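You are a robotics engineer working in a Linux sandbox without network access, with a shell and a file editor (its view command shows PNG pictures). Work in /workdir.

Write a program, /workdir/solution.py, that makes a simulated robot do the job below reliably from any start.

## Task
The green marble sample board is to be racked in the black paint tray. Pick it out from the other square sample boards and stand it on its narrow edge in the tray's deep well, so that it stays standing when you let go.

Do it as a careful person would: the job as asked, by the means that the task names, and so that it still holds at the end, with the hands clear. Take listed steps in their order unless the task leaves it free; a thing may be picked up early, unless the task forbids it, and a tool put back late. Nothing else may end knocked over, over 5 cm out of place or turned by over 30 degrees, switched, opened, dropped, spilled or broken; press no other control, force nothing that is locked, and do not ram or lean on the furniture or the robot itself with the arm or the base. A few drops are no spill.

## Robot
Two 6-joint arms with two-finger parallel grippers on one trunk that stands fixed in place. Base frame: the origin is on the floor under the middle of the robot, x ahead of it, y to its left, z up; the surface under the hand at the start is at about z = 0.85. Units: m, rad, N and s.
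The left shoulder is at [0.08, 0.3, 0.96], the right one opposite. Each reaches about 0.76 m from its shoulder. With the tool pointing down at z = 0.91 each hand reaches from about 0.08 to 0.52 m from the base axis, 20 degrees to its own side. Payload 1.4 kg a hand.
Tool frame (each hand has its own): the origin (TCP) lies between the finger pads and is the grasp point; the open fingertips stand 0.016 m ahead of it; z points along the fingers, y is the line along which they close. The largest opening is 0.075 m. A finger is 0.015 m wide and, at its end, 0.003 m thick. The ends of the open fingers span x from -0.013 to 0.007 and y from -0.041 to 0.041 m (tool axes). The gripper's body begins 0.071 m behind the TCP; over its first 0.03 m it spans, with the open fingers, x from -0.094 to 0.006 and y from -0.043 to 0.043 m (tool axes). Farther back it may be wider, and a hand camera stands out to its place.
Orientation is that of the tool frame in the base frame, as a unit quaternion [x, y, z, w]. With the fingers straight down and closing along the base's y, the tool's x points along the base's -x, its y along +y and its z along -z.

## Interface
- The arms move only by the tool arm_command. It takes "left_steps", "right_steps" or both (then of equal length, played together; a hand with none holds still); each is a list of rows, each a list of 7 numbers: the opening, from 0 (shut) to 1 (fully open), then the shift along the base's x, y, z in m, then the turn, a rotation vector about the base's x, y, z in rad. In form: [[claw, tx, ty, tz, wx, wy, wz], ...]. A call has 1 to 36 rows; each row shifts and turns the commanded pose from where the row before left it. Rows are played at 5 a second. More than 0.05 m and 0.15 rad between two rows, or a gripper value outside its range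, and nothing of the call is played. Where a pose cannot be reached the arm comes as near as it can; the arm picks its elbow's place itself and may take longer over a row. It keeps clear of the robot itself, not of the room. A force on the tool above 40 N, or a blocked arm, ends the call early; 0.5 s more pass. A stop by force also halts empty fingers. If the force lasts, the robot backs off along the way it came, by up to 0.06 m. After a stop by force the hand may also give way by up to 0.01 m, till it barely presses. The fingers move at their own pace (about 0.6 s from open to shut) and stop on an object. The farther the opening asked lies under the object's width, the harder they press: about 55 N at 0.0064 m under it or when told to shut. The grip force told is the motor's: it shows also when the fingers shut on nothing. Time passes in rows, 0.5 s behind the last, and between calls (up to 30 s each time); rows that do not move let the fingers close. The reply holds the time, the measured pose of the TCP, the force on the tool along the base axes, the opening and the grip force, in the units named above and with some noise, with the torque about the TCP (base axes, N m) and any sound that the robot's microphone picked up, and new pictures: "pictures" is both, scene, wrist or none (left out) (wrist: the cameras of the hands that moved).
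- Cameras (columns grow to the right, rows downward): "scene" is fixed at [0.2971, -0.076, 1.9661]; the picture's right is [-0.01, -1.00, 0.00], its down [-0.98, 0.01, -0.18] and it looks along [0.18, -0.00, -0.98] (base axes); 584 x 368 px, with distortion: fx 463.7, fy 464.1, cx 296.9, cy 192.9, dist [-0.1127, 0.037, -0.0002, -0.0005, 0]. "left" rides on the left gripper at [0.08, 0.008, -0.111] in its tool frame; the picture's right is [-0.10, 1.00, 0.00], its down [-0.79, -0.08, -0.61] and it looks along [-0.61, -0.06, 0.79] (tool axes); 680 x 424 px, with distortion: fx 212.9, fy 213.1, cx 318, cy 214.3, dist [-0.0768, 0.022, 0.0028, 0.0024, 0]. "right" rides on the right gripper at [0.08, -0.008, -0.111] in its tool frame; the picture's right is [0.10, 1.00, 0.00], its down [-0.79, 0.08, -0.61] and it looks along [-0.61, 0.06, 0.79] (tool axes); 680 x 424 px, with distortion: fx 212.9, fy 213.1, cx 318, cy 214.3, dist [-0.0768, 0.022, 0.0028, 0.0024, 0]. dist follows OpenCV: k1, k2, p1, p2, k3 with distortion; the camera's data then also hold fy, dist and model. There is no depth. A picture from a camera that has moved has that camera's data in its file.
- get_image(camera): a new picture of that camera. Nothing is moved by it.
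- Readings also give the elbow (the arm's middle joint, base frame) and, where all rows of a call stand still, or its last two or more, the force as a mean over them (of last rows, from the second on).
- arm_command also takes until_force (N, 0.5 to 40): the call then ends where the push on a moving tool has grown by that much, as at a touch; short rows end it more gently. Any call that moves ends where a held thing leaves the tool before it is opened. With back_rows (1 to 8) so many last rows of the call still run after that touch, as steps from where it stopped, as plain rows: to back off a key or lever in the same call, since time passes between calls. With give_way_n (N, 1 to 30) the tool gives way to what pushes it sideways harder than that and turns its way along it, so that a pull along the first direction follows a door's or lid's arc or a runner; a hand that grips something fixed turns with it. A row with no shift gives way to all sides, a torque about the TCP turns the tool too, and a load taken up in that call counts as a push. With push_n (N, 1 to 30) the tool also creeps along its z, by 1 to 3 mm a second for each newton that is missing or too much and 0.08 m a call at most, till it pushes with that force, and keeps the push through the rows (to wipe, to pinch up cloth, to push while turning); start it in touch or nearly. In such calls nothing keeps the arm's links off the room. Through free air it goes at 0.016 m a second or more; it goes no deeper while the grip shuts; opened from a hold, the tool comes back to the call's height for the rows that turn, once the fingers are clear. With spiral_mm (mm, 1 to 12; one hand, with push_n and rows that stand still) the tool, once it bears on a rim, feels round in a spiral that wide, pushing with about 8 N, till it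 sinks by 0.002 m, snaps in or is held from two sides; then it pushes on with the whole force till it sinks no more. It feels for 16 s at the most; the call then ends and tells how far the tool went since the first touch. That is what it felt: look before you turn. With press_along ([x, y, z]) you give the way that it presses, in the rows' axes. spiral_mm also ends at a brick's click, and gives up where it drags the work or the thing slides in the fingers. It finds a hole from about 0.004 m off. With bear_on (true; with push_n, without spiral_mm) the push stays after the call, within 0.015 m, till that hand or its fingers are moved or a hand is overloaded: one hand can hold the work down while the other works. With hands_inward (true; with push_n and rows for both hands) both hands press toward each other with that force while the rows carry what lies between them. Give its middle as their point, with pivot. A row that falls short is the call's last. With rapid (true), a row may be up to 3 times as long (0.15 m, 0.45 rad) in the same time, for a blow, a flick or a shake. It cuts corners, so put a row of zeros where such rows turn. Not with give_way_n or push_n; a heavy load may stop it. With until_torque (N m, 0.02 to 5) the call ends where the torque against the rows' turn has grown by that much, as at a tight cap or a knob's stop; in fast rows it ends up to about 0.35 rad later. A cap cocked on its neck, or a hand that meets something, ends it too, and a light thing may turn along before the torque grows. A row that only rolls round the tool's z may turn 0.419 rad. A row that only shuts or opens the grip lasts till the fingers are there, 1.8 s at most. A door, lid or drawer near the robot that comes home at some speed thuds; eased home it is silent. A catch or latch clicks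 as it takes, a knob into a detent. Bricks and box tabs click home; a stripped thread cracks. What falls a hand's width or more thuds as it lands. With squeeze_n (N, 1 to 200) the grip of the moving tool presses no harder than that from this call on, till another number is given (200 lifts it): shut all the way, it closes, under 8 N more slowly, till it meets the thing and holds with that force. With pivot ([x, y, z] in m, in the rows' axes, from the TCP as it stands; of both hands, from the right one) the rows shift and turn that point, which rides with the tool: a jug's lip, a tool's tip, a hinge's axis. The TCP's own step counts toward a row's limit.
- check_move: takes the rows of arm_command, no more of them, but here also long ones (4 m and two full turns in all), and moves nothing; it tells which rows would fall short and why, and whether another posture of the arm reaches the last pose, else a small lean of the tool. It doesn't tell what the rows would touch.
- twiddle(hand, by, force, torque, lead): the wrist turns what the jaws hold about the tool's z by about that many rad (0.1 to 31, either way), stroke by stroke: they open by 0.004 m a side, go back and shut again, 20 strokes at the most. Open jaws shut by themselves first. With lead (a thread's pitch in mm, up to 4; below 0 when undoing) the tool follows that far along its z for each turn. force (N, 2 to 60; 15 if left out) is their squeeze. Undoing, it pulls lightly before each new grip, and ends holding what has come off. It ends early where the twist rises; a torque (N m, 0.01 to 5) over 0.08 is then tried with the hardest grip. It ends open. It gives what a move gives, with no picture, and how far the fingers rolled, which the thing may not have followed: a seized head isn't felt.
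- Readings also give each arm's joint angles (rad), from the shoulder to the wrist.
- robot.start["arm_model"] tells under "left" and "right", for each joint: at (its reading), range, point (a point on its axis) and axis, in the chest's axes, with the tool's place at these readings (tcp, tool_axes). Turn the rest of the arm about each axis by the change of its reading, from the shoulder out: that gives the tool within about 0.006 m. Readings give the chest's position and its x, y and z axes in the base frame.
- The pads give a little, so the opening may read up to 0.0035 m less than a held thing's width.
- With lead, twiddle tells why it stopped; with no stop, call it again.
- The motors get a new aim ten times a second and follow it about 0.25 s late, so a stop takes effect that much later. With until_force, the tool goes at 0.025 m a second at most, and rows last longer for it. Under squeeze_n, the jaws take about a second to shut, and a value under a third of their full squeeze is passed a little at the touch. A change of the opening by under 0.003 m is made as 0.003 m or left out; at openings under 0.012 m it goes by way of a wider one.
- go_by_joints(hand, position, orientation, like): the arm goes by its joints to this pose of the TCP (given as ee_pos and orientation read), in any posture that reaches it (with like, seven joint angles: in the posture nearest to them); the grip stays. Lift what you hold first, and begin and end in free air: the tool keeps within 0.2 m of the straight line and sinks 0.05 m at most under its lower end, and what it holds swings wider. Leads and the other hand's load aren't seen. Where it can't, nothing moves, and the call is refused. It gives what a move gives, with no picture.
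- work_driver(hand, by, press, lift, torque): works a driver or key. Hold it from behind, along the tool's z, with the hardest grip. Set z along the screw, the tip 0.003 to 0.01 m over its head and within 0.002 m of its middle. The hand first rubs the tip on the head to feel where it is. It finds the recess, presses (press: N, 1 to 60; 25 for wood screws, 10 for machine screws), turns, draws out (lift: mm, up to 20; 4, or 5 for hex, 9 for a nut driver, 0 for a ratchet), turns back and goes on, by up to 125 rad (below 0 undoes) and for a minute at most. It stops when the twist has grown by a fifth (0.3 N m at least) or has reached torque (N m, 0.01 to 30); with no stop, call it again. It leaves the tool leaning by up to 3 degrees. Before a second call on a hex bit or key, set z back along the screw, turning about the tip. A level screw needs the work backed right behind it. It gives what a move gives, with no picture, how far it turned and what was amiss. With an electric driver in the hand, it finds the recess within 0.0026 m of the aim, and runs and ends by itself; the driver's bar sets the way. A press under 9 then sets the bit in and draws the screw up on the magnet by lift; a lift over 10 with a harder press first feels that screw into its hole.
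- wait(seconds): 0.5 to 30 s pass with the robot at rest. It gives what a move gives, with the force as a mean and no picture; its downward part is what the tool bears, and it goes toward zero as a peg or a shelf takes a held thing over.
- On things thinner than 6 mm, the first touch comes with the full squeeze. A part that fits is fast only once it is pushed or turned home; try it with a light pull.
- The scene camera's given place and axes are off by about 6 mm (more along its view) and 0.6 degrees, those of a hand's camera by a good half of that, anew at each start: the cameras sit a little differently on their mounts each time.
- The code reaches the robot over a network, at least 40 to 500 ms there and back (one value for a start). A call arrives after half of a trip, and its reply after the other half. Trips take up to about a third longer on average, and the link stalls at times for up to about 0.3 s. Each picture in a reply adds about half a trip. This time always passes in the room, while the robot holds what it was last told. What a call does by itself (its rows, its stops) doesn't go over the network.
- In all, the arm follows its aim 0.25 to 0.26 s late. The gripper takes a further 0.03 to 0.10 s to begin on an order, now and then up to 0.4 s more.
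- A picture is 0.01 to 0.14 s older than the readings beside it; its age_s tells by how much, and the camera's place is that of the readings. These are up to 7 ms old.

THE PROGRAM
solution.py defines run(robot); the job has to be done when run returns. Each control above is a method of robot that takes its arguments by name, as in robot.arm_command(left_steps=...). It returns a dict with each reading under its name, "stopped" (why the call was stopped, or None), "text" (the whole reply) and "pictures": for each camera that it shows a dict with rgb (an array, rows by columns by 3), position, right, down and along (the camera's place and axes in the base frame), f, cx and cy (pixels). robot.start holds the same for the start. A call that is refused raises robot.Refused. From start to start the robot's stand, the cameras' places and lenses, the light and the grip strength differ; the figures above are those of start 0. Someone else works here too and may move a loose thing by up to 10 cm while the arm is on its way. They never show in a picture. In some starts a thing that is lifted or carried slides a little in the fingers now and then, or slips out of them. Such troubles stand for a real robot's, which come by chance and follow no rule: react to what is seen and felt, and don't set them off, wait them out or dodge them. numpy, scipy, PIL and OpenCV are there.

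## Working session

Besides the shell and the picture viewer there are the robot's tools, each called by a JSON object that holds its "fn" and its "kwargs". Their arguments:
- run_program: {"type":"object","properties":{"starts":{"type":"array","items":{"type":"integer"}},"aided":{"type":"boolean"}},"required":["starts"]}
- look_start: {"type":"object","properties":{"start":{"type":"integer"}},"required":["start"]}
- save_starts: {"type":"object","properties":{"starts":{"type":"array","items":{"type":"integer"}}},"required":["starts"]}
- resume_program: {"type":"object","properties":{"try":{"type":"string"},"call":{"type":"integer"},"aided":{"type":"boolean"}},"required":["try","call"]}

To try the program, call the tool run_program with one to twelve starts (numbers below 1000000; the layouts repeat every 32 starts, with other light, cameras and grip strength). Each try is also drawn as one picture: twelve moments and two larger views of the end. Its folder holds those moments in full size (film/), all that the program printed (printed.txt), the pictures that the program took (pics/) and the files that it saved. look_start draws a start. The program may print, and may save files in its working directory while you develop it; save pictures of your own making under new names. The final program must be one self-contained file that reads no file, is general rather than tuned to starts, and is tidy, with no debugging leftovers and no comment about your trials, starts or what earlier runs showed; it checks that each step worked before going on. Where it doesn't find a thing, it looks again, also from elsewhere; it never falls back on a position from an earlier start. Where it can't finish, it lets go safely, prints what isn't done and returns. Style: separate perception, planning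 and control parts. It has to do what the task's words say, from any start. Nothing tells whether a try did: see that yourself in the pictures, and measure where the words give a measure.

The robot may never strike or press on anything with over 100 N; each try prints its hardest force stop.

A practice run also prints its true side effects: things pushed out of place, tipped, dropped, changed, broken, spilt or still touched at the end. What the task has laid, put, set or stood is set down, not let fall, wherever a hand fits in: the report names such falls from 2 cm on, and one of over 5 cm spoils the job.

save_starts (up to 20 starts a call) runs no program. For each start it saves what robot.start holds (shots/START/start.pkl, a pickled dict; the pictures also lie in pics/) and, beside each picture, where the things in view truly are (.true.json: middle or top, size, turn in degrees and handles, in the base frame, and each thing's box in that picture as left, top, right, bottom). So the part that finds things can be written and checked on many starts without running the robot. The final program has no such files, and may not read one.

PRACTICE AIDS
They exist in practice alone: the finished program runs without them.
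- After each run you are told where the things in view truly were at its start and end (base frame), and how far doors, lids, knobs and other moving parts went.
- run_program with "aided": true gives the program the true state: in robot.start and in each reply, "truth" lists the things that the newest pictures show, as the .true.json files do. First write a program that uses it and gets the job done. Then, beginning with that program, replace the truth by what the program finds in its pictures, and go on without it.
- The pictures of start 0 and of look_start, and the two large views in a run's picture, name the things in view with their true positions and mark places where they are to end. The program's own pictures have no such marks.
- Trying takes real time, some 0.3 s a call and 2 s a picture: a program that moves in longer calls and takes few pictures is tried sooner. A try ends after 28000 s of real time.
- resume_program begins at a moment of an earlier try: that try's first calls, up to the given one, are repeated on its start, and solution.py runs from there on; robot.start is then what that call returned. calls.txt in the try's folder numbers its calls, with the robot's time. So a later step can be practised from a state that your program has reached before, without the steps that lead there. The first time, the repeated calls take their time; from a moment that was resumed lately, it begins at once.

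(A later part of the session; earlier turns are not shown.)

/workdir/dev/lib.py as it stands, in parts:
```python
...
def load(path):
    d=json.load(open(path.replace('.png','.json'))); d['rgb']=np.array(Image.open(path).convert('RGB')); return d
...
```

```bash
cd /workdir; cat dev/p1_perception.py
```

```text
# ======================================================================================
# Perception
# ======================================================================================

GREEN, BROWN, DARK = range(3)

# How far a guess may be off: shifts and turns along the axes of the thing that is sought.
LEVEL = np.array([0.008, 0.008, 1e-4, 1e-3, 1e-3, 0.06])
ROUGHLY = np.array([0.02, 0.02, 0.015, 0.06, 0.06, 0.06])
CLOSELY = np.array([0.006, 0.006, 0.005, 0.025, 0.025, 0.025])
IN_HAND = np.array([0.012, 0.012, 0.003, 0.02, 0.02, 0.12])


class View:
    """A picture with its camera model and soft masks of the colours that matter."""

    def __init__(self, picture):
        self.frame = pose_from_axes(picture["position"], picture["right"], picture["down"],
                                    picture["along"])
        self.focal = np.array([picture["f"], picture.get("fy", picture["f"])])
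        self.centre = np.array([picture["cx"], picture["cy"]])
        self.distortion = np.asarray(picture.get("dist", np.zeros(5)), float)
        rgb = cv2.GaussianBlur(np.asarray(picture["rgb"], np.float32), (0, 0), 0.6)
        self.rgb = rgb / self._table_colour(rgb)
        red, green, blue = np.moveaxis(cv2.GaussianBlur(self.rgb, (0, 0), 0.6), -1, 0)
        total = red + green + blue + 0.15
        self.colours = np.dstack([
            ramp((green - red) / total, 0.015, 0.06) * ramp((green - blue) / total, -0.02, 0.005),
            ramp((red - blue) / total, 0.055, 0.11),
            ramp(total, 1.95, 1.35)]).astype(np.float32)
        self.clear = np.ones(total.shape, np.float32)

    @staticmethod
    def _table_colour(rgb):
        """The light grey that fills most of the bright part of the picture."""
        pixels = rgb[::3, ::3].reshape(-1, 3)
        level = pixels.sum(axis=1)
        low, high = np.percentile(level, [82, 97])
        return np.median(pixels[(level >= low) & (level <= high)], axis=0)

    def project(self, points):
        """Pixels of base-frame points; points behind the camera land far outside."""
        local = (points - self.frame[:3, 3]) @ self.frame[:3, :3]
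        depth = np.maximum(local[..., 2], 1e-3)
        x, y = np.clip(local[..., 0] / depth, -4, 4), np.clip(local[..., 1] / depth, -4, 4)
        k1, k2, p1, p2, k3 = self.distortion
        r2 = x * x + y * y
        gain = 1 + r2 * (k1 + r2 * (k2 + r2 * k3))
        bent = np.stack([x * gain + 2 * p1 * x * y + p2 * (r2 + 2 * x * x),
                         y * gain + p1 * (r2 + 2 * y * y) + 2 * p2 * x * y], axis=-1)
        return bent * self.focal + self.centre

    def hide(self, points, margin=3):
        """Leave out of all fits what lies behind the convex hull of these points."""
        hull = cv2.convexHull(np.clip(self.project(points), -2000, 2000).astype(np.int32))
        cv2.fillConvexPoly(self.clear, hull, 0)
        cv2.polylines(self.clear, [hull], True, 0, 2 * margin + 1)

    def hide_gripper(self, tool, opening, margin=3):
        for side in (-1, 1):
            self.hide(place(tool, finger_points(opening, side)), margin)
        self.hide(place(tool, box_corners([0.05, 0.06, 0.035]) + [-0.046, 0, -0.103]), margin)

    def top_view(self, image, height, origin, cells, cell):
        """An image of this camera laid flat on a level plane; rows run along x, columns y."""
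        x, y = np.meshgrid(np.arange(cells[0]), np.arange(cells[1]), indexing="ij")
        points = np.stack([origin[0] + x * cell, origin[1] + y * cell, 0 * x + height], axis=-1)
        return look_up(image, self.project(points))


def look_up(image, pixels):
    """Bilinear samples of an image; zero outside it."""
    grid = np.clip(pixels, -9, 9999).reshape(-1, pixels.shape[-2], 2).astype(np.float32)
    values = cv2.remap(image, grid, None, cv2.INTER_LINEAR, borderMode=cv2.BORDER_CONSTANT)
    return values.reshape(pixels.shape[:-1] + image.shape[2:])


class Outline:
    """Sample points on the edges of a model, each with the colour that lies inside it.

    `alone` is 1 where that colour has to end at the edge and 0 where it may go on."""

    def __init__(self):
        self.points, self.along, self.inward = np.zeros((3, 0, 3))
        self.colour, self.edge = np.zeros((2, 0), int)
        self.alone = np.zeros(0)

    def add(self, start, end, count, inward, colour, alone, name):
        share = (np.arange(count)[:, None] + 0.5) / count
        self.points = np.vstack([self.points, start + share * (end - start)])
        self.along = np.vstack([self.along, np.tile(unit(end - start), (count, 1))])
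        self.inward = np.vstack([self.inward, np.tile(inward, (count, 1))])
        self.colour = np.append(self.colour, [colour] * count)
        self.alone = np.append(self.alone, [alone] * count)
        self.edge = np.append(self.edge, [name] * count)

    def in_picture(self, view, frame):
        """Pixels, outward normals, and pixels per metre across each edge."""
        pixels = view.project(place(frame, self.points))
        tangent = unit(view.project(place(frame, self.points + 1e-3 * self.along)) - pixels)
        inward = view.project(place(frame, self.points + 1e-3 * self.inward)) - pixels
        normal = np.column_stack([tangent[:, 1], -tangent[:, 0]])
        across = (normal * inward).sum(axis=1)
        return pixels, normal * np.where(across > 0, -1, 1)[:, None], np.abs(across) * 1e3


def board_outline(view, frame):
    """The board's edges that this camera can see."""
    eye = place(inverse(frame), view.frame[None, :3, 3])[0]
    scale = view.focal[0] / length(eye)

    def breadth(axis, side):
        facing = (side * eye[axis] - BOARD_HALF[axis]) / length(eye)
        return facing * scale * (2 * HALF_SIDE if axis == 2 else THICKNESS)

    outline = Outline()
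    axes = np.eye(3)
    faces = list(itertools.product(range(3), (-1, 1)))
    for name, (first, second) in enumerate(itertools.combinations(faces, 2)):
        if first[0] == second[0]:
            continue
        if second == (2, 1) and breadth(*second) > 12:
            face, other, colour, alone = second, first, GREEN, 1
        else:
            face, other = (first, second) if breadth(*first) >= breadth(*second) else (second, first)
            if breadth(*face) < 3:
                continue
            colour = GREEN if face == (2, 1) else BROWN
            alone = 1 if other == (2, 1) else 0.4 if breadth(*other) < 3 else 0
        middle = (axes[face[0]] * face[1] + axes[other[0]] * other[1]) * BOARD_HALF
        axis = 3 - face[0] - other[0]
        reach = axes[axis] * (BOARD_HALF[axis] - 0.003)
        outline.add(middle - reach, middle + reach, 6 if axis == 2 else 24,
                    -other[1] * axes[other[0]], colour, alone, name)
    return outline


def tray_outline(view, frame):
    """The straight parts of the tray's silhouette: on each side its rim or its foot."""
    eye = place(inverse(frame), view.frame[None, :3, 3])[0]
    profile = np.array([[-0.002, TRAY_HEIGHT], [0, TRAY_HEIGHT - 0.003], [0, TRAY_HEIGHT - 0.006],
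                        [-0.018, 0]])
    outline = Outline()
    axes = np.eye(3)
    for name, (axis, side) in enumerate(itertools.product(range(2), (-1, 1))):
        out = TRAY_HALF[axis] + profile[:, 0]
        widest = np.argmax(np.arctan2(out - side * eye[axis], eye[2] - profile[:, 1]))
        middle = side * out[widest] * axes[axis] + profile[widest, 1] * UP
        reach = axes[1 - axis] * (TRAY_HALF[1 - axis] - 0.03)
        outline.add(middle - reach, middle + reach, 36, -side * axes[axis], DARK, 1, name)
    return outline


def search_pose(view, model, frame, spread):
    """Annealed random search for the pose at which the model's colours fit best.

    spread holds the expected error as shifts and turns along the model's own axes."""
    random = np.random.default_rng(0)
    spread = np.asarray(spread, float)
    mean, covariance = np.zeros(6), np.diag(spread ** 2)
    for blur in (4.0, 3.0, 2.5, 2.0, 1.5, 1.2):
        current = frame @ pose(mean[:3], mean[3:])
        outline = model(view, current)
        if not len(outline.points):
            break
        _, _, scale = outline.in_picture(view, current)
        step = np.minimum(1.3 * blur / np.maximum(scale, 1), 0.03)[:, None] * outline.inward
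        colours = cv2.GaussianBlur(view.colours * view.clear[..., None], (0, 0), blur * 0.7)
        offsets = random.multivariate_normal(mean, covariance, 900)
        frames = frame @ pose(offsets[:, :3], offsets[:, 3:])
        index = np.arange(len(outline.points))
        inside, outside = (
            look_up(colours, view.project(place(frames, points)))[:, index, outline.colour]
            for points in (outline.points + step, outline.points - step))
        score = np.maximum(inside - outline.alone * outside, 0).mean(axis=1)
        score -= 0.004 * ((offsets / spread) ** 2).sum(axis=1)
        best = offsets[np.argsort(-score)[:40]]
        mean, covariance = best.mean(axis=0), 1.5 * np.cov(best.T) + np.diag((0.05 * spread) ** 2)
    return frame @ pose(mean[:3], mean[3:])


def match_edges(view, outline, frame, reach):
    """For each sample, the nearest fitting edge in the picture and how sure it is."""
    pixels, normal, _ = outline.in_picture(view, frame)
    steps = np.arange(-reach - 3, reach + 3.1, 0.5)
    lines = pixels[:, None] + steps[:, None] * normal[:, None]
    sideways = (normal[:, ::-1] * [1, -1])[:, None]
    profile = sum(look_up(view.rgb, lines + side * sideways) for side in (-1, 0, 1)) / 3
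    index = np.arange(len(pixels))
    colour = look_up(view.colours, lines)[index, :, outline.colour]
    clear = look_up(view.clear, lines)
    clear = np.minimum(clear[:, :-10], clear[:, 10:]) > 0.99
    contrast = length(profile[:, 6:-4] - profile[:, 4:-6])
    gate = colour[:, :-10] - outline.alone[:, None] * colour[:, 10:]
    steps = steps[5:-5]
    peaks = np.zeros(contrast.shape, bool)
    peaks[:, 1:-1] = (contrast[:, 1:-1] >= contrast[:, :-2]) & (contrast[:, 1:-1] > contrast[:, 2:])
    strength = peaks * clear * np.maximum(gate, 0) * contrast / (contrast + 0.04)
    best = np.argmax(strength * np.exp(-0.5 * (steps / reach) ** 2), axis=1).clip(1, len(steps) - 2)
    before, at, after = (contrast[index, best + k] for k in (-1, 0, 1))
    offset = steps[best] + 0.25 * np.clip((after - before) / (2 * at - before - after + 1e-9), -1, 1)
    in_view = clear[:, len(steps) // 2]
    return pixels + offset[:, None] * normal, normal, ramp(strength[index, best], 0.1, 0.4), in_view


class Fit:
    """A fitted pose, with the share and the number of samples that found their edge."""

    def __init__(self, frame, edge, found, in_view):
        self.frame = frame
        self.count = int(found.sum())
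        self.share = self.count / max(int(in_view.sum()), self.count, 1)
        self.edges = sum(found[edge == name].mean() >= 0.25 for name in set(edge))


def refine_pose(view, model, start, prior, spread):
    """Pull the model's edges onto those of the picture, held loosely to a prior pose."""
    frame = start
    spread = np.asarray(spread, float)
    nudges = pose(1e-4 * np.eye(6)[:, :3], 1e-4 * np.eye(6)[:, 3:])
    for reach in (7, 5, 4, 3, 2, 2):
        outline = model(view, frame)
        if not len(outline.points):
            return Fit(frame, *np.zeros((3, 0), bool))
        targets, normal, sureness, in_view = match_edges(view, outline, frame, reach)
        for _ in range(3):
            pixels = view.project(place(frame, outline.points))
            miss = ((targets - pixels) * normal).sum(axis=1)
            moved = view.project(place(frame @ nudges, outline.points)) - pixels
            slopes = (moved * normal).sum(axis=2).T / 1e-4
            weight = sureness / (1 + (miss / (0.3 * reach)) ** 2) ** 2
            back = np.concatenate(difference(np.eye(4), inverse(frame) @ prior))
            step = np.linalg.solve((slopes.T * weight) @ slopes + np.diag(spread ** -2),
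                                   slopes.T @ (weight * miss) + back / spread ** 2)
            frame = frame @ pose(step[:3], step[3:])
    return Fit(frame, outline.edge, (sureness > 0.4) & (np.abs(miss) < 1.2), in_view)


def fit_pose(view, model, guess, spread):
    """The better of two fits: one begun at the guess and one after a wide search."""
    starts = (guess, search_pose(view, model, guess, spread))
    return max((refine_pose(view, model, start, guess, spread) for start in starts),
               key=lambda fit: fit.count)


def rectangle_kernel(half, yaw, cell, weight_at):
    """A top-view filter whose weights depend on the signed distance from a rectangle."""
    size = int((length(half) + 0.02) / cell)
    x, y = np.mgrid[-size:size + 1, -size:size + 1] * cell
    local = np.stack([x * np.cos(yaw) + y * np.sin(yaw), y * np.cos(yaw) - x * np.sin(yaw)], -1)
    return weight_at(box_distance(local, half)).astype(np.float32)


def find_patch(view, colour, half, height, fill):
    """Level pose of the rectangle of a colour that stands out best on the bench."""
    origin, cells, cell = np.array([0.15, -0.7]), (200, 350), 0.004
    top = view.top_view(view.colours[..., colour] * view.clear, height, origin, cells, cell)

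    def weight_at(distance):
        inside, rim, around = distance < 0, np.abs(distance + 0.005) < 0.005, np.abs(distance - 0.008) < 0.006
        return fill * inside / inside.sum() + rim / rim.sum() - around / around.sum()

    best = (-np.inf, None)
    span = np.pi / 2 if half[0] == half[1] else np.pi
    for yaw in np.arange(-span / 2, span / 2, np.radians(4.5)):
        score = cv2.filter2D(top, -1, rectangle_kernel(half, yaw, cell, weight_at),
                             borderType=cv2.BORDER_CONSTANT)
        at = np.unravel_index(np.argmax(score), score.shape)
        if score[at] > best[0]:
            best = (score[at], pose([*(origin + cell * np.array(at)), height], yaw * UP))
    return best[1]


def find_table(view):
    """The table's frame, on the longest line that has dark before it and light behind it."""
    yaw, reach = combinations(np.radians(np.arange(-25, 25.1, 1)), np.arange(0.22, 0.6, 0.004))
    frames = pose(TABLE_Z * UP, yaw[:, None] * UP) @ pose(reach[:, None] * [1, 0, 0])
    line = np.linspace(-0.6, 0.6, 120)[:, None] * [0, 1, 0]
    light = ramp(view.rgb.mean(axis=-1), 0.65, 0.85)
    before, behind = (look_up(mask * view.clear, view.project(place(frames, line + [inward, 0, 0])))
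                      for mask, inward in ((view.colours[..., DARK], -0.005), (light, 0.005)))
    return frames[np.argmax((before * behind).sum(axis=1))]


def find_tray(view, spread, earlier=None):
    """The tray, wherever it stands on the table, or None.

    The well is taken to be at the same end as in an earlier pose, if one is given."""
    guess = levelled(find_patch(view, DARK, TRAY_HALF, TABLE_Z + TRAY_HEIGHT, 0.3), TABLE_Z)
    fit = refine_pose(view, tray_outline, guess, guess, np.maximum(spread, 0.01 * np.eye(6)[2]))
    if fit.share < 0.45 or fit.edges < 3:
        return None
    both_ways = fit.frame, fit.frame @ about(2, np.pi)
    if earlier is not None:
        tray = max(both_ways, key=lambda frame: frame[:3, 1] @ earlier[:3, 1])
    else:
        tray = max(both_ways, key=lambda frame: step_darkness(view, frame))
    return levelled(tray, TABLE_Z)


def step_darkness(view, tray):
    """How much darker than the floors on both sides the step from ramp to well appears."""
    across = np.arange(-0.004, 0.066, 0.002)
    points = np.array([[[x, y, 0.02] for y in across] for x in np.linspace(-0.1, 0.1, 21)])
    level = np.median(look_up(view.rgb, view.project(place(tray, points))).mean(axis=-1), axis=0)
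    return min(level[:6].mean(), level[-6:].mean()) - np.sort(level[8:-8])[:6].mean()


def find_lying_board(view, spread, either_way_up):
    """The green board as if it lay level on top of the stack, or None."""
    faces = [(GREEN, 0.25, 0), (BROWN, 0.7, np.pi)]
    for colour, least_share, flip in faces if either_way_up else faces[:1]:
        patch = find_patch(view, colour, BOARD_HALF[:2], STACK_TOP, 0.6)
        guess = levelled(patch, STACK_TOP - THICKNESS / 2) @ about(0, flip)
        fit = refine_pose(view, board_outline, guess, guess, spread)
        upright = fit.frame @ about(0, flip)
        if fit.edges >= 2 and colour_share(view, upright, colour) > least_share:
            return levelled(upright, STACK_TOP - THICKNESS / 2) @ about(0, flip)
    return None


def find_standing_board(view, tray):
    """The board if it stands on its edge in the well, else None."""
    top = TABLE_Z + WELL_FLOOR + 2 * HALF_SIDE
    patch = shifted(find_patch(view, BROWN, BOARD_HALF[1:], top, 0.6), -HALF_SIDE * UP)
    spread = [0.008, 0.001, 0.008, 0.01, 0.06, 0.01]
    guesses = [patch @ about(0, side * np.pi / 2) for side in (-1, 1)]
    fit = max((fit_pose(view, board_outline, guess, spread) for guess in guesses),
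              key=lambda fit: fit.count)
    found = fit.share > 0.5 and fit.edges >= 3 and is_racked(inverse(tray) @ fit.frame)
    return fit.frame if found else None


def colour_share(view, board, colour):
    """The part of the board's marble face that shows a colour."""
    grid = np.linspace(-0.065, 0.065, 14)
    points = np.array([[x, y, THICKNESS / 2] for x in grid for y in grid])
    return look_up(view.colours, view.project(place(board, points)))[:, colour].mean()


class Supports:
    """The two layers of boards under the green one, found in its frame.

    Rays from the hand's camera are cast through two squares, which are moved until their
    sides cover just the brown that shows below the green board."""

    def __init__(self):
        self.squares = np.zeros((2, 3))
        self.crossings = np.zeros((2, 4, 0, 2), np.float32)
        self.brown, self.light = np.zeros((2, 0))

    @property
    def frames(self):
        return [pose([x, y, -THICKNESS * (layer + 1)], yaw * UP)
                for layer, (x, y, yaw) in enumerate(self.squares)]

    def add_view(self, view, board, table):
        eye = place(inverse(board), view.frame[None, :3, 3])[0]
        grid = np.arange(-0.16, 0.16, 0.004)
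        points = np.array([[x, y, -1.5 * THICKNESS] for x in grid for y in grid])
        heights = THICKNESS * (0.5 - np.arange(3)[:, None] - np.linspace(0, 1, 4))[..., None, None]
        crossings = (eye + (points - eye) * (heights - eye[2]) / (points[:, 2:] - eye[2]))[..., :2]
        pixels = view.project(place(board, points))
        seen = (look_up(view.clear, pixels) > 0.99) & ~self._hits(crossings[0], np.zeros((1, 3)))[1][0]
        seen &= place(inverse(table) @ board, np.insert(crossings[2, -1], 2, 0, axis=1))[:, 0] > 0.008
        brightness = look_up(view.rgb, pixels).mean(axis=1)
        self.crossings = np.concatenate([self.crossings, crossings[1:, :, seen].astype(np.float32)], axis=2)
        self.brown = np.append(self.brown, look_up(view.colours, pixels)[seen, BROWN])
        self.light = np.append(self.light, ramp(brightness[seen], 0.4, 0.6))
        self._fit()

    @staticmethod
    def _hits(crossings, squares):
        """Which rays meet the top of each square, and which meet it at all."""
        x, y, yaw = squares.T.astype(np.float32)[..., None, None]
        x, y = crossings[..., 0] - x, crossings[..., 1] - y
        inside = np.maximum(np.abs(x * np.cos(yaw) + y * np.sin(yaw)),
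                            np.abs(y * np.cos(yaw) - x * np.sin(yaw))) < HALF_SIDE
        return inside[:, 0], inside.any(axis=1)

    def _agreement(self, upper, lower):
        tops = (-np.maximum(self.brown, 0.3 * (1 - self.light)),
                0.7 * self.brown - self.light * (1 - self.brown))
        total, free = 0, True
        for crossings, squares, on_top in zip(self.crossings, (upper, lower), tops):
            top, met = self._hits(crossings, squares)
            total = total + (free & top) @ on_top + (free & met & ~top) @ (2 * self.brown - 1)
            free = free & ~met
        return total

    def _fit(self):
        random = np.random.default_rng(0)
        results = []
        for first, squares in enumerate((self.squares.copy(), np.zeros((2, 3)))):
            for turn, shrink in enumerate(np.repeat([1, 1, 0.4, 0.2, 0.1, 0.05, 0.03], 2)):
                layer = (first + turn) % 2
                tried = squares[layer] + random.normal(size=(200, 3)) * [0.04, 0.04, 0.4] * shrink
                tried[0] = squares[layer]
                tried[:, :2] = tried[:, :2].clip(-0.07, 0.07)
                score = self._agreement(*[tried if k == layer else squares[k:k + 1] for k in range(2)])
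                score -= 300 * length(tried[:, :2]) + 300 * length(squares[1 - layer, :2])
                squares[layer] = tried[np.argmax(score)]
            results.append((score.max(), squares))
        self.squares = max(results, key=lambda result: result[0])[1]


def locate(view, model, guess, spreads, least_count):
    """The pose of a thing near a guess, searched for ever more widely; None if not seen."""
    fits = []
    for spread in spreads:
        fit = fit_pose(view, model, guess, spread)
        if fit.edges >= 3 and fit.count >= least_count:
            fits.append(fit)
            if fit.share > 0.8:
                break
    return max(fits, key=lambda fit: fit.count).frame if fits else None


def locate_fallen(view, guess, table):
    """The pose of a board near a guess that lies level or leans any way; None if not seen."""
    board = inverse(table) @ guess
    leaning = [advanced(board, 0, 0.25 * np.array([np.cos(way), np.sin(way), 0]))
               for way in np.arange(6) * np.pi / 3]
    guesses = [footed(board, 2 * THICKNESS), *(footed(frame, 0) for frame in [board, *leaning])]
    fit = max((fit_pose(view, board_outline, table @ frame, ROUGHLY * [1, 1, 0.7, 2, 2, 2])
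               for frame in guesses), key=lambda fit: fit.count)
    return fit.frame if fit.edges >= 4 and fit.share > 0.6 else None


def rested(board):
    """A lying board's pose, put right: it is level on the table or stack, or leans on the table."""
    if abs(board[2, 2]) < np.cos(0.1):
        return footed(board, TABLE_Z)
    top = min((TABLE_Z + THICKNESS, STACK_TOP), key=lambda z: abs(z - THICKNESS / 2 - board[2, 3]))
    return levelled(board, top - THICKNESS / 2) @ about(0, 0 if board[2, 2] > 0 else np.pi)


def foot_height(board):
    """How far a board, given in the tray's frame, is above the well's floor."""
    return place(board, box_corners(BOARD_HALF))[:, 2].min() - WELL_FLOOR


def is_over_well(board):
    """Whether the lower edge of an upright board, given in the tray's frame, is within the well."""
    corners = place(board, box_corners(BOARD_HALF))
    foot = corners[np.argsort(corners[:, 2])[:4]] - [0, WELL_MIDDLE, 0]
    return box_distance(foot, WELL_HALF).max() < 0.008


def will_stand(board):
    """Whether a board, given in the tray's frame, is so upright that it may be let go."""
    return is_over_well(board) and abs(board[2, 2]) < 0.06 and np.abs(board[2, :2]).min() < 0.22


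def is_racked(board):
    """Whether a board, given in the tray's frame, is seen to stand on the well's floor."""
    return is_over_well(board) and abs(board[2, 2]) < 0.12 and abs(foot_height(board)) < 0.02
```

```bash
cd /workdir; cat dev/devtail.py dev/x_drop.py dev/x_spots.py dev/build.py dev/summ.py; ls runs | tail -30; wc runs/018_start120/*.txt
```

```text
# ---- development harness ----
import sys as _sys, time as _time, traceback as _tb
np.set_printoptions(precision=4, suppress=True, linewidth=200)
_log = None
def L(*a): print(*a, file=_log); _log.flush()
def _d(T):
    if T is None: return 'None'
    return f"{np.round(T[:3,3]*1000).astype(int)}r{np.degrees(Rotation.from_matrix(T[:3,:3]).as_rotvec()).round(1)}"
class _Proxy:
    def __init__(s, r): s.r = r; s.start = r.start; s.Refused = r.Refused; s.last = {}; s.n = 0; s.truth(r.start)
    def truth(s, o):
        for t in o.get('truth', []) or []:
            v = (t['centre'], t['yaw'], t['tilt'], t['foot_top_z']); n = t['name'].split()[0]
            if s.last.get(n) != v: L('      T', n, *v)
            s.last[n] = v
    def __getattr__(s, name):
        f = getattr(s.r, name)
        def g(**k):
            o = f(**k); s.n += 1
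            if name == 'arm_command':
                side = 'right' if 'right_steps' in k else 'left'
                rows = np.array(k[side + '_steps'])
                L(f"  #{s.n} t{o['time']} {side[0]} n{len(rows)} cmd{np.round(rows[:,1:4].sum(0)*1000).astype(int)}{np.degrees(rows[:,4:].sum(0)).round(1)} p{np.array(o[side+'_ee_pos'])} w{o[side+'_gripper_width']} F{o[side+'_wrist_force']}", o['stopped'] or '', *[x for x in o if 'reach' in x])
            else: L(f"  #{s.n} {name} {k}")
            s.truth(o); return o
        return g
def _wrap(obj, name, after=None):
    f = getattr(obj, name) if not isinstance(obj, dict) else obj[name]
    def g(*a, **k):
        if after is None: L('==', name)
        r = f(*a, **k)
        if after: after(r, *a, **k)
        return r
    if isinstance(obj, dict): obj[name] = g
    else: setattr(obj, name, g)
_G = globals()
_wrap(_G, 'fit_pose', lambda r, v, m, g, s: L(f"    fit {m.__name__[:5]} s{s[0]} share{r.share:.2f} n{r.count} e{r.edges} moved{_d(inverse(g)@r.frame)}"))
_wrap(_G, 'find_tray', lambda r, *a: L('    scene tray', _d(r)))
_wrap(_G, 'plan_pick', lambda r, *a: L('    pick', r and (_d(r.grasp), r.depth)))
def _sb(r, j, hand, *a):
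    g = inverse(j.bench.board) @ hand.pose
    tips = place(g, np.array([[-0.003, s * hand.opening / 2, FINGERTIP] for s in (-1, 1)]))
    L('    board', _d(j.bench.board), 'tips', np.round(tips * 1000).astype(int).tolist(), 'sup', [_d(inverse(j.bench.board) @ o) for o in j.bench.others] if len(a) != 1 else '')
_wrap(Scene, 'see_board', _sb)
_wrap(Scene, 'see_fallen_board', _sb)
_H = []
def _sg(r, j, hand):
    _H[:] = [hand]; L('    grasp', _d(j.grasp), f'depth {grip_depth(j.grasp):.4f}', 'board', _d(hand.pose @ inverse(j.grasp)))
_wrap(Scene, 'see_grasp', _sg)
def _st(r, j, *a, **k):
    if j.grasp is None: return
    b = j.held_in_tray(_H[0])
    L('    tray', r, _d(j.bench.tray), 'board in tray', np.round(b[:3, 3] * 1000).astype(int), 'tilts', np.degrees(np.arcsin(b[2, :3])).round(1), f'foot {foot_height(b):.4f}')
_wrap(Scene, 'see_tray', _st)
_wrap(_G, 'find_lying_board', lambda r, *a: L('    scene board', _d(r)))
_wrap(_G, 'find_standing_board', lambda r, *a: L('    scene standing', _d(r)))
_wrap(_G, 'is_racked', lambda r, b: L('    racked', r, np.round(b[:3, 3] * 1000).astype(int), np.degrees(np.arcsin(np.clip(b[2, :3],-1,1))).round(1)))
_wrap(Job, 'choose_stand', lambda r, *a: L('    stand', _d(r)))
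for _n in _STEPS: _wrap(Job, _n)
_init = Setback.__init__
def _si(s, *a): L('!! setback', *a); _init(s, *a)
Setback.__init__ = _si
_run = run
def run(robot):
    global _log
    _log = open('log.txt', 'w')
    try:
        p = _Proxy(robot); _run(p)
        p.wait(seconds=1.5); p.get_image(camera='scene')
    except Exception: L(_tb.format_exc()); print(_tb.format_exc()[-600:])
# drop the board on purpose part way along the first carry
import hashlib
_first=[True]
_ca=Job.carry_along
def _dropalong(self,path):
    if not _first[0]: return _ca(self,path)
    _first[0]=False
    hand,scene=self.hand,self.scene
    h=int(hashlib.md5(hand.link.robot.start['pictures']['scene']['rgb'].tobytes()).hexdigest(),16)
    frac=_SPOTS[h%len(_SPOTS)]
    skin = np.vstack([hand_skin(THICKNESS), board_skin(scene.grasp)])
    path = made_clear(hand.arm, scene.bench, path, skin, with_board=False)[:frac+1]
    for k in range(0,len(path),6): hand.follow(list(path[k:k+6]))
    L('!! DROP at',frac)
    try: hand.set_opening(0.0225,0.0225,0.0225,0.0225)
    except Setback: pass
    hand.set_opening(0.04); hand.back_out(0.02); hand.set_opening(0)
    raise Setback('dropped')
Job.carry_along=_dropalong
_SPOTS=[0,1,2,3,4,5,6,7,8,9,10]
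import sys,glob,os,re
d=os.path.dirname(os.path.abspath(__file__))
src='\n\n'.join(open(f).read().rstrip('\n')+'\n' for f in sorted(glob.glob(d+'/p[0-9]_*.py')))
if 'final' not in sys.argv:
    steps=re.findall(r'\n    def (\w+)',src.split('# The steps')[1].split('\ndef run')[0])
    src+='\n_STEPS=%r\n'%[s for s in steps if s not in('choose_pick','choose_stand','carry_along','above','look_at_well')]+open(d+'/devtail.py').read()
    for a in sys.argv[1:]: src+='\n'+open(a).read()
open(d+'/../solution.py','w').write(src)
compile(src,'s','exec');print(len(src.splitlines()),'lines')
import sys,re,glob,json,numpy as np
def nat(s): return int(s.split('start')[-1])
for d in sorted(sum((glob.glob(f'/workdir/runs/{a}_start*') for a in sys.argv[1:]),[]),key=lambda d:(d.split('_')[0],nat(d))):
    L=open(d+'/log.txt').read().splitlines(); step='';T={};ev=[];dep=[];tips='';sh=[];last=''
    for l in L:
        if l.startswith('=='): step=l[3:]
        elif l.startswith('  #'):
            last=l.split()[0]
            m=re.search(r'F\[.*?\] (.+)',l)
            if m and m.group(1).strip(): ev.append(f'{step}{last}:{m.group(1).strip()[:28]}')
        elif l.startswith('      T'):
            m=re.match(r'\s+T (\w+) (\[.*?\]) (\S+) (\S+)',l);n=m.group(1);p=np.array(json.loads(m.group(2)))
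            if n in T and np.linalg.norm(p-T[n])>0.012 and (n!='green' or step in('go_to_board','look_over_bench','withdraw')): ev.append(f'{step}{last}:{n} moved {np.round((p-T[n])*1000).astype(int).tolist()} yaw{m.group(3)}')
            T[n]=p
        elif l.startswith('!!') or 'Error' in l: ev.append(f'{step}{last}:{l[:70]}')
        elif 'depth' in l: dep.append(int(float(l.split('depth ')[1].split()[0])*1000))
        elif l.startswith('    board') and step=='grip': tips=l.split('tips ')[1].split(' sup')[0].replace(' ','')
        elif l.startswith('    fit'): sh.append(float(l.split('share')[1].split()[0]))
    print(d.split('/')[-1],'tips',tips,'depth',dep,'minshare',min(sh or [0]),*ev,sep=' ' if len(ev)<2 else ' ')
014_start68
014_start69
015_start54
015_start55
015_start70
015_start71
015_start72
015_start73
016_start100
016_start101
016_start102
016_start103
017_start104
017_start105
017_start106
017_start107
017_start108
017_start109
017_start110
017_start111
017_start112
017_start113
017_start114
017_start115
018_start120
018_start121
018_start122
018_start123
018_start124
018_start125
  129   516  2863 runs/018_start120/calls.txt
  327  3676 22045 runs/018_start120/log.txt
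    7   109   553 runs/018_start120/printed.txt
  463  4301 25461 total
```

```bash
cd /workdir; cat runs/018_start120/printed.txt; sed -n '/DROP/,$p' runs/018_start120/log.txt | grep -v '    fit' | head -110 | cut -c1-190
```

```text
Attempt 1: dropped.
Attempt 2: the fallen board had to be drawn to the table's edge first.
Attempt 3: the fallen board had to be drawn to the table's edge first.
Attempt 4: a move was stopped in row 6 (right hand): the force on the tool passed its limit at 40 N (the readings are from after the stop); the commanded pose is now the measured one.
Attempt 5: the fallen board had to be drawn to the table's edge first.
Attempt 6: the fallen board had to be drawn to the table's edge first.
Not done: the green board has not been stood in the tray's well.
!! DROP at 10
  #26 t57.7 r n4 cmd[0 0 0][0. 0. 0.] p[ 0.4341 -0.1459  1.0467] w0.0227 F[-0.5, 0.5, -1.8] 
      T green [0.473, -0.115, 0.859] -91.0 0 [0.85, 0.868]
      T paint [0.503, -0.385, 0.882] -87.0 0 [0.85, 0.915]
  #27 t59.0 r n1 cmd[0 0 0][0. 0. 0.] p[ 0.435  -0.1464  1.0492] w0.0398 F[-0.4, -0.7, -2.3] 
  #28 t60.4 r n2 cmd[-19  -2   6][0. 0. 0.] p[ 0.4212 -0.1485  1.0649] w0.0398 F[4.3, 2.7, 0.8] 
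  #29 t61.7 r n1 cmd[0 0 0][0. 0. 0.] p[ 0.4208 -0.1488  1.064 ] w0.0 F[2.4, 1.8, 1.1] 
!! setback dropped
== withdraw
  #30 t64.3 r n8 cmd[-86  -9  26][0. 0. 0.] p[ 0.3352 -0.1573  1.0893] w0.0 F[3.0, 3.5, 1.6] 
== look_over_bench
  #31 t66.1 l n4 cmd[-1  0 -5][ 0.1  0.5 -0.3] p[0.2805 0.4198 0.9911] w0.075 F[2.2, 1.1, 0.7] 
  #32 t70.5 r n17 cmd[ -55 -262 -100][ 29.2  61.1 -71. ] p[ 0.2771 -0.4193  0.9882] w0.0 F[-1.0, 1.5, -1.8] 
  #33 get_image {'camera': 'scene'}
    scene tray [ 500 -384  850]r[0.  0.  2.9]
    scene standing None
    scene board [ 461 -122  895]r[ 0.   0.  -1.6]
    racked False [-26 264  45] [ 0.  0. 90.]
== approach_lying
== go_to_board
  #34 t73.6 r n1 cmd[0 0 0][0. 0. 0.] p[ 0.2776 -0.4193  0.9879] w0.0595 F[-0.5, 0.6, -1.0] 
    pick ('[-44  42  10]r[-89.3  62.5 -48.8]', np.float64(0.03799999999999999))
  #35 t80.2 r n19 cmd[ 53 344   7][-44.9 -41.3  80.7] p[ 0.3317 -0.0771  0.9978] w0.0595 F[-0.7, -0.3, 2.2] 
  #36 get_image {'camera': 'scene'}
    scene tray [ 509 -384  850]r[0.  0.  2.8]
    scene board [ 461 -118  895]r[ 0.   0.  -1.6]
== pick_of_fallen
  #37 get_image {'camera': 'right'}
  #38 get_image {'camera': 'scene'}
    board [ 473 -121  867]r[ 0.4 -0.6 -2.1] tips [[-115, 38, 153], [-138, 42, 98]] sup ['[-43 217  18]r[-0.  -0.  18.6]', '[-28 221   0]r[-0. -0.  4.]']
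    pick None
== draw_to_edge
  #39 t86.6 r n1 cmd[0 0 0][0. 0. 0.] p[ 0.3313 -0.0774  0.9976] w0.0405 F[0.3, 0.8, 1.4] 
  #40 t90.8 r n16 cmd[137 -37 -34][ 59.7  41.1 -71.8] p[ 0.4678 -0.1143  0.963 ] w0.0405 F[-5.9, -2.4, -1.4] 
  #41 get_image {'camera': 'right'}
    board [ 470 -118  862]r[-0.7  0.6 -2.1] tips [[0, -18, 86], [4, 22, 86]] sup 
  #42 t94.0 r n7 cmd[ -3  -3 -62][ 0.5 -0.  -0.9] p[ 0.4649 -0.1163  0.894 ] w0.0405 F[2.0, 1.8, -0.1] 
  #43 t95.2 r n1 cmd[ 0 -1  7][ 0.3 -1.  -0.1] p[ 0.4646 -0.1176  0.8993] w0.0405 F[6.8, 4.7, 1.3] 
  #44 t96.3 r n1 cmd[0 0 1][-0.2  0.   0. ] p[ 0.4645 -0.1175  0.8993] w0.0405 F[0.7, 1.1, -0.8] 
  #45 t98.9 r n8 cmd[  0   0 -29][-0.2 -0.1  0. ] p[ 0.466  -0.117   0.8853] w0.0405 F[7.0, 2.6, 5.1] 
  #46 t100.1 r n1 cmd[-1  0  0][-0.3  1.  -0.1] p[ 0.4659 -0.1168  0.8852] w0.0405 F[0.1, 0.1, 3.5] 
  #47 t104.2 r n16 cmd[-125   13    0][-0.3  1.   0.2] p[ 0.3615 -0.1007  0.8694] w0.0405 F[-0.6, -2.6, 1.9] 
      T green [0.468, -0.114, 0.859] -92.0 0 [0.85, 0.868]
  #48 t106.3 r n3 cmd[-21  -4   0][-0.7  4.2  0.3] p[ 0.3586 -0.1021  0.8678] w0.0405 F[5.1, 1.6, 4.6] 
  #49 t108.2 r n5 cmd[ 0  0 50][0. 0. 0.] p[ 0.3369 -0.1102  0.9009] w0.0405 F[-2.3, -2.0, -4.2] 
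!! setback the fallen board had to be drawn to the table's edge first
== withdraw
  #50 t110.8 r n8 cmd[-14   4  89][0. 0. 0.] p[ 0.3247 -0.1046  0.99  ] w0.0405 F[-0.6, -1.5, -2.5] 
== look_over_bench
  #51 t112.6 l n4 cmd[ 0  0 -1][ 0.2  0.1 -0. ] p[0.2799 0.4197 0.9906] w0.075 F[0.7, 0.8, 0.0] 
  #52 t116.7 r n15 cmd[ -45 -316    0][2.  9.1 8.9] p[ 0.2804 -0.4184  0.9948] w0.0405 F[0.1, 1.5, -1.3] 
  #53 get_image {'camera': 'scene'}
    scene tray [ 500 -384  850]r[0.  0.  2.9]
    scene standing None
    scene board [ 456 -121  895]r[ 0.   0.  -2.2]
    racked False [-31 266  45] [ 0.  0. 90.]
== approach_lying
== go_to_board
  #54 t119.7 r n1 cmd[0 0 0][0. 0. 0.] p[ 0.2806 -0.4177  0.995 ] w0.0605 F[0.8, 0.6, 0.2] 
    pick ('[-44  42  10]r[-89.3  62.5 -48.8]', np.float64(0.03799999999999999))
  #55 t126.5 r n20 cmd[ 45 344   0][-46.1 -40.4  80.3] p[ 0.3252 -0.0722  0.9983] w0.0605 F[0.1, -1.6, 1.5] 
  #56 get_image {'camera': 'scene'}
    scene tray [ 509 -384  850]r[0.  0.  2.8]
    scene board [ 456 -118  895]r[ 0.   0.  -1.6]
== pick_of_fallen
  #57 get_image {'camera': 'right'}
  #58 get_image {'camera': 'scene'}
    board [ 468 -119  868]r[ 0.4 -0.6 -2.7] tips [[-116, 40, 153], [-140, 44, 98]] sup ['[-40 216  18]r[-0.  -0.  19.3]', '[-25 220   0]r[-0.  -0.   4.6]']
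    pick None
== draw_to_edge
  #59 t133.0 r n1 cmd[0 0 0][0. 0. 0.] p[ 0.3256 -0.0717  0.9979] w0.0405 F[-0.8, 0.0, 1.7] 
  #60 t137.8 r n18 cmd[138 -42 -35][ 59.9  40.2 -71.2] p[ 0.4616 -0.1134  0.9629] w0.0405 F[8.1, 3.7, 3.4] 
  #61 get_image {'camera': 'right'}
    board [ 465 -118  862]r[-1.1  0.7 -2.8] tips [[0, -18, 86], [3, 22, 87]] sup 
  #62 t141.1 r n7 cmd[ -2  -3 -62][ 0.3  0.1 -1.4] p[ 0.4591 -0.117   0.8945] w0.0405 F[5.2, 2.4, 1.1] 
  #63 t142.3 r n1 cmd[0 0 6][ 0.4 -0.9  0.3] p[ 0.4596 -0.1168  0.8988] w0.0405 F[6.4, 3.0, -1.0] 
  #64 t143.5 r n1 cmd[0 0 2][-0.  -0.3  0.2] p[ 0.4592 -0.1171  0.9008] w0.0405 F[5.2, 2.4, 0.3] 
  #65 t146.1 r n8 cmd[  0   0 -30][0.  0.  0.2] p[ 0.4589 -0.117   0.8851] w0.0405 F[6.4, 4.6, 6.0] 
  #66 t147.2 r n1 cmd[0 0 0][-0.3  0.6  0.2] p[ 0.4589 -0.1171  0.8849] w0.0405 F[3.0, 2.0, 5.7] 
  #67 t151.2 r n15 cmd[-118   13    0][-0.3  0.6 -0.1] p[ 0.3899 -0.0951  0.8859] w0.0405 F[6.8, 0.9, 9.6] 
      T green [0.46, -0.113, 0.859] -93.0 0 [0.85, 0.868]
  #68 t153.5 r n7 cmd[-49  -9   0][-2.8 10.9  0.6] p[ 0.3396 -0.1024  0.8668] w0.0405 F[4.7, -2.2, 8.0] 
  #69 t155.5 r n5 cmd[ 0  0 50][0. 0. 0.] p[ 0.2923 -0.117   0.894 ] w0.0405 F[-0.2, 0.4, -2.5] 
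!! setback the fallen board had to be drawn to the table's edge first
== withdraw
  #70 t158.0 r n8 cmd[ 3  8 90][0. 0. 0.] p[ 0.297  -0.1086  0.9857] w0.0405 F[-0.8, -1.4, -2.4] 
== look_over_bench
  #71 t159.8 l n4 cmd[1 0 0][ 0.2  0.1 -0. ] p[0.2793 0.4196 0.99  ] w0.075 F[-1.3, -0.7, -1.0] 
  #72 t163.9 r n15 cmd[ -17 -312    4][ 5.  -1.3  7.6] p[ 0.2797 -0.4174  0.9923] w0.0405 F[4.0, -1.7, 1.7] 
  #73 get_image {'camera': 'scene'}
    scene tray [ 500 -384  850]r[0.  0.  2.9]
    scene standing None
    scene board [ 449 -118  895]r[ 0.   0.  -2.3]
    racked False [-38 268  45] [ 0.  0. 90.]
== approach_lying
== go_to_board
  #74 t166.8 r n1 cmd[0 0 0][0. 0. 0.] p[ 0.2792 -0.4171  0.9926] w0.0605 F[0.7, -0.6, 0.9] 
    pick ('[-44  42  10]r[-89.3  62.5 -48.8]', np.float64(0.03799999999999999))
  #75 t173.3 r n20 cmd[ 39 346   2][-45.5 -40.3  81. ] p[ 0.3185 -0.071   0.9977] w0.0605 F[0.4, 0.0, 1.9] 
  #76 get_image {'camera': 'scene'}
    scene tray [ 509 -384  850]r[0.  0.  2.8]
    scene board [ 448 -118  895]r[ 0.   0.  -2.1]
== pick_of_fallen
  #77 get_image {'camera': 'right'}
  #78 get_image {'camera': 'scene'}
    board [ 460 -117  868]r[ 0.4 -0.7 -3.4] tips [[-116, 38, 153], [-140, 42, 97]] sup ['[-35 214  18]r[-0.  -0.  20.1]', '[-20 218   0]r[-0.  -0.   5.4]']
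    pick None
== draw_to_edge
  #79 t179.2 r n1 cmd[0 0 0][0. 0. 0.] p[ 0.3186 -0.0706  0.9975] w0.0405 F[-0.3, 0.7, 1.6] 
  #80 t183.6 r n17 cmd[137 -41 -34][ 59.1  40.1 -71.3] p[ 0.4538 -0.1111  0.9629] w0.0405 F[-5.5, -2.6, -1.5] 
```

```bash
cd /workdir; grep -l -i "left the tool\|leaves\|slip\|not in the fingers" runs/*/log.txt runs/*/printed.txt 2>/dev/null | head -30; echo; sed -n '/== lift/,/== withdraw/p' runs/017_start104/log.txt | grep -v '    fit' | head -50 | cut -c1-260
```

```text
runs/011_start9/log.txt
runs/017_start104/log.txt
runs/006_start8/printed.txt
runs/011_start9/printed.txt
runs/017_start104/printed.txt

== lift
  #26 t40.8 r n6 cmd[ 0  0 60][0. 0. 0.] p[0.3556 0.1437 0.9551] w0.0176 F[0.8, 3.5, -5.8] 
      T green [0.415, 0.2, 0.921] -88.0 16 [0.886, 0.957]
  #27 t42.0 r n3 cmd[1 3 6][ 5.6 -2.2 -0.9] p[0.3565 0.1479 0.9648] w0.0176 F[1.8, 1.8, -1.3] 
      T green [0.416, 0.206, 0.936] -88.0 13 [0.908, 0.965]
  #28 get_image {'camera': 'right'}
    grasp [-53 -54  -2]r[-77.3  55.9 -56.1] depth 0.0292 board [406 204 955]r[ 1.2 13.6  2.5]
== carry
  #29 get_image {'camera': 'scene'}
    scene tray [ 491 -205  850]r[0.  0.  0.2]
    stand [-18  96  79]r[ 69.3  69.3 -69.3]
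  #30 t45.2 r n10 cmd[  67 -130   20][0. 0. 0.] p[0.4198 0.0165 0.9736] w0.0176 F[3.0, 5.7, -4.9] 
      T green [0.49, 0.072, 0.938] -94.0 17 [0.902, 0.974]
  #31 t48.1 r n12 cmd[ -16 -102   84][ 29.3  20.7 -29.1] p[ 0.4085 -0.0749  1.0791] w0.0 F[0.0, 0.0, -2.6] stopped in row 12 (right hand): the held thing left the tool; the commanded pose is now the measured one
      T green [0.435, -0.031, 0.893] -101.0 25 [0.85, 0.935]
      T paint [0.504, -0.275, 0.882] -88.0 0 [0.85, 0.915]
!! setback a move was stopped in row 12 (right hand): the held thing left the tool; the commanded pose is now the measured one
== withdraw
```

```bash
cd /workdir; cat runs/011_start9/printed.txt | cut -c1-250; grep -n -B14 -A3 "left the tool" runs/011_start9/log.txt | grep -v '    fit' | cut -c1-230 | head -40; echo; cut -c1-250 runs/006_start8/printed.txt | grep -i -n -B3 "slip\|left the\|not in the"; cat runs/017_start104/printed.txt | cut -c1-250
```

```text
Not done: a move was stopped (stopped in row 5 (right hand): the held thing left the tool; the commanded pose is now the measured one)
43-    board [468 250 887]r[ 1.8  2.3 -1.4] tips [[-32, -44, 31], [-43, -51, -22]] sup 
44-  #19 t29.6 r n2 cmd[0 0 0][0. 0. 0.] p[0.4209 0.1973 0.9112] w0.0177 F[-0.1, 2.2, 1.2] 
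45-      T green [0.465, 0.254, 0.909] -90.0 9 [0.886, 0.931]
46-== lift
47-  #20 t31.8 r n8 cmd[  0   0 110][0. 0. 0.] p[0.4147 0.1866 0.9556] w0.0177 F[-0.2, -0.6, -5.7] 
48-      T green [0.456, 0.244, 0.934] -87.0 20 [0.89, 0.978]
49-  #21 get_image {'camera': 'right'}
51-    grasp [-52 -56   0]r[-80.6  48.4 -48.3] depth 0.0291 board [462 241 930]r[-11.4  17.3   1.1]
52-== carry
53-  #22 get_image {'camera': 'scene'}
54-    scene tray [ 551 -151  850]r[ 0.  -0.  -0.2]
55-  #23 t34.3 r n6 cmd[ 47 -43  74][ 14.3  15.5 -14.8] p[0.4598 0.1481 1.0469] w0.0177 F[-2.4, -4.2, -5.0] 
56-      T green [0.509, 0.2, 1.027] -102.0 30 [0.979, 1.074]
57:  #24 t36.7 r n5 cmd[ 27 -61  20][ 14.3  15.2 -16.3] p[0.4908 0.093  1.0893] w0.0 F[-1.6, -0.8, -1.7] stopped in row 5 (right hand): the held thing left the tool; the commanded pose is now the measured one
58-      T green [0.352, 0.092, 0.863] 94.0 124 [0.773, 0.952]
59-      T paint [0.548, -0.162, 0.882] -87.0 0 [0.85, 0.915]
60:!! setback a move was stopped (stopped in row 5 (right hand): the held thing left the tool; the commanded pose is now the measured one)

19-    T green [0.409, 0.201, 0.915] -89.0 9 [0.893, 0.937]
20-lift2 t 20.6 p [0.3223 0.1431 1.0148] dp [-27.7 -11.9 -12.2] dR [-5.7  1.5  0.2] F [0.6, 0.1, -6.4] T [-0.09, 0.23, 0.01] w 0.0175 57.9 None
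21-    T green [0.41, 0.202, 0.988] -89.0 10 [0.965, 1.012]
22:over t 23.2 p [0.3344 0.0913 1.055 ] dp [-65.6 143.3 -45. ] dR [-57.2 -40.5  42.1] F [-0.7, 0.2, 0.3] T [0.0, 0.02, -0.01] w 0.0 44.7 stopped in row 6 (right hand): the held thing left the tool; the commanded pose is now the measured one
Attempt 1: a move was stopped in row 12 (right hand): the held thing left the tool; the commanded pose is now the measured one.
Attempt 2: no edge of the green board can be gripped.
Attempt 3: no edge of the green board can be gripped.
Attempt 4: no edge of the green board can be gripped.
Attempt 5: no edge of the green board can be gripped.
Not done: the green board has not been stood in the tray's well.
```

```bash
cd /workdir; python3 dev/summ.py 015 017 | cut -c1-220; python3 - <<'E'
import json
d=json.load(open('shots/0/'+[f for f in __import__('os').listdir('shots/0') if f.endswith('true.json')][0])) if any(f.endswith('true.json') for f in __import__('os').listdir('shots/0')) else None
print(d)
E
ls shots/0 shots/0/* | head -20
```

```text
015_start54 tips [[-27,-43,36],[-41,-49,-22]] depth [26, 30, 31, 31, 29] minshare 0.72
015_start55 tips [[-37,-41,40],[-50,-47,-18]] depth [29, 19, 26, 27, 28, 28] minshare 0.3 go_to_board#7:paint moved [56, 82, 0] yaw-90.0 carry#28:right hand out of reach, app
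015_start70 tips [[-32,-41,37],[-46,-49,-21]] depth [29, 29, 27, 28, 28] minshare 0.7
015_start71 tips [[-30,-42,33],[-43,-50,-25]] depth [25, 24, 27, 25, 26] minshare 0.81 go_to_board#7:paint moved [-26, 95, 0] yaw-90.0
015_start72 tips [[-36,-38,40],[-49,-45,-18]] depth [29, 29, 28, 29, 29] minshare 0.8 go_to_board#10:right hand out of reach, app
015_start73 tips [[-34,-35,33],[-45,-44,-25]] depth [36, 29, 28, 27, 27] minshare 0.77
017_start104 tips [[-29,-42,36],[-43,-46,-22]] depth [29] minshare 0.21 go_to_board#7:right hand out of reach, app go_to_board#10:right hand out of reach, app carry#31:stopped in row 12 (right han carry#31:paint moved [4
017_start105 tips [[-34,-41,37],[-47,-48,-22]] depth [30, 30, 29, 29, 25] minshare 0.76 go_to_board#8:right hand out of reach, app carry#27:right hand out of reach, app
017_start106 tips [[-33,-41,37],[-47,-48,-21]] depth [30, 23, 20, 19, 19, 19, 19, 19] minshare 0.87
017_start107 tips [[-30,-43,36],[-43,-50,-22]] depth [29, 28, 28, 27, 27] minshare 0.82
017_start108 tips [[-32,-42,35],[-45,-49,-23]] depth [28, 28, 28, 28, 29] minshare 0.65 go_to_board#7:paint moved [76, -54, 0] yaw-90.0
017_start109 tips [[-38,-41,40],[-51,-48,-19]] depth [26, 28, 28, 28, 27] minshare 0.75 go_to_board#7:paint moved [-13, -98, 0] yaw-90.0
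017_start110 tips [[-29,-41,36],[-42,-48,-22]] depth [27, 27, 26, 30, 29, 30] minshare 0.87 carry#27:right hand out of reach, app
017_start111 tips [[-38,-39,37],[-48,-48,-21]] depth [23, 33, 32, 30, 29] minshare 0.64
017_start112 tips [[-35,-43,38],[-49,-49,-20]] depth [29, 24, 25, 25, 24] minshare 0.82
017_start113 tips [[-31,-32,37],[-45,-37,-21]] depth [33, 27, 27, 27, 28] minshare 0.77 go_to_board#7:paint moved [-24, -82, 0] yaw-90.0
017_start114 tips [[-36,-42,37],[-50,-49,-21]] depth [29, 29, 29, 29, 29] minshare 0.71 go_to_board#7:paint moved [-3, 94, 0] yaw-90.0
017_start115 tips [[-35,-40,40],[-46,-48,-18]] depth [27, 26, 26, 26, 25] minshare 0.71
None
shots/0/start.pkl

shots/0:
pics
start.pkl

shots/0/pics:
000_left.json
000_left.png
000_left.true.json
000_right.json
000_right.png
000_right.true.json
000_scene.json
000_scene.png
000_scene.true.json
```

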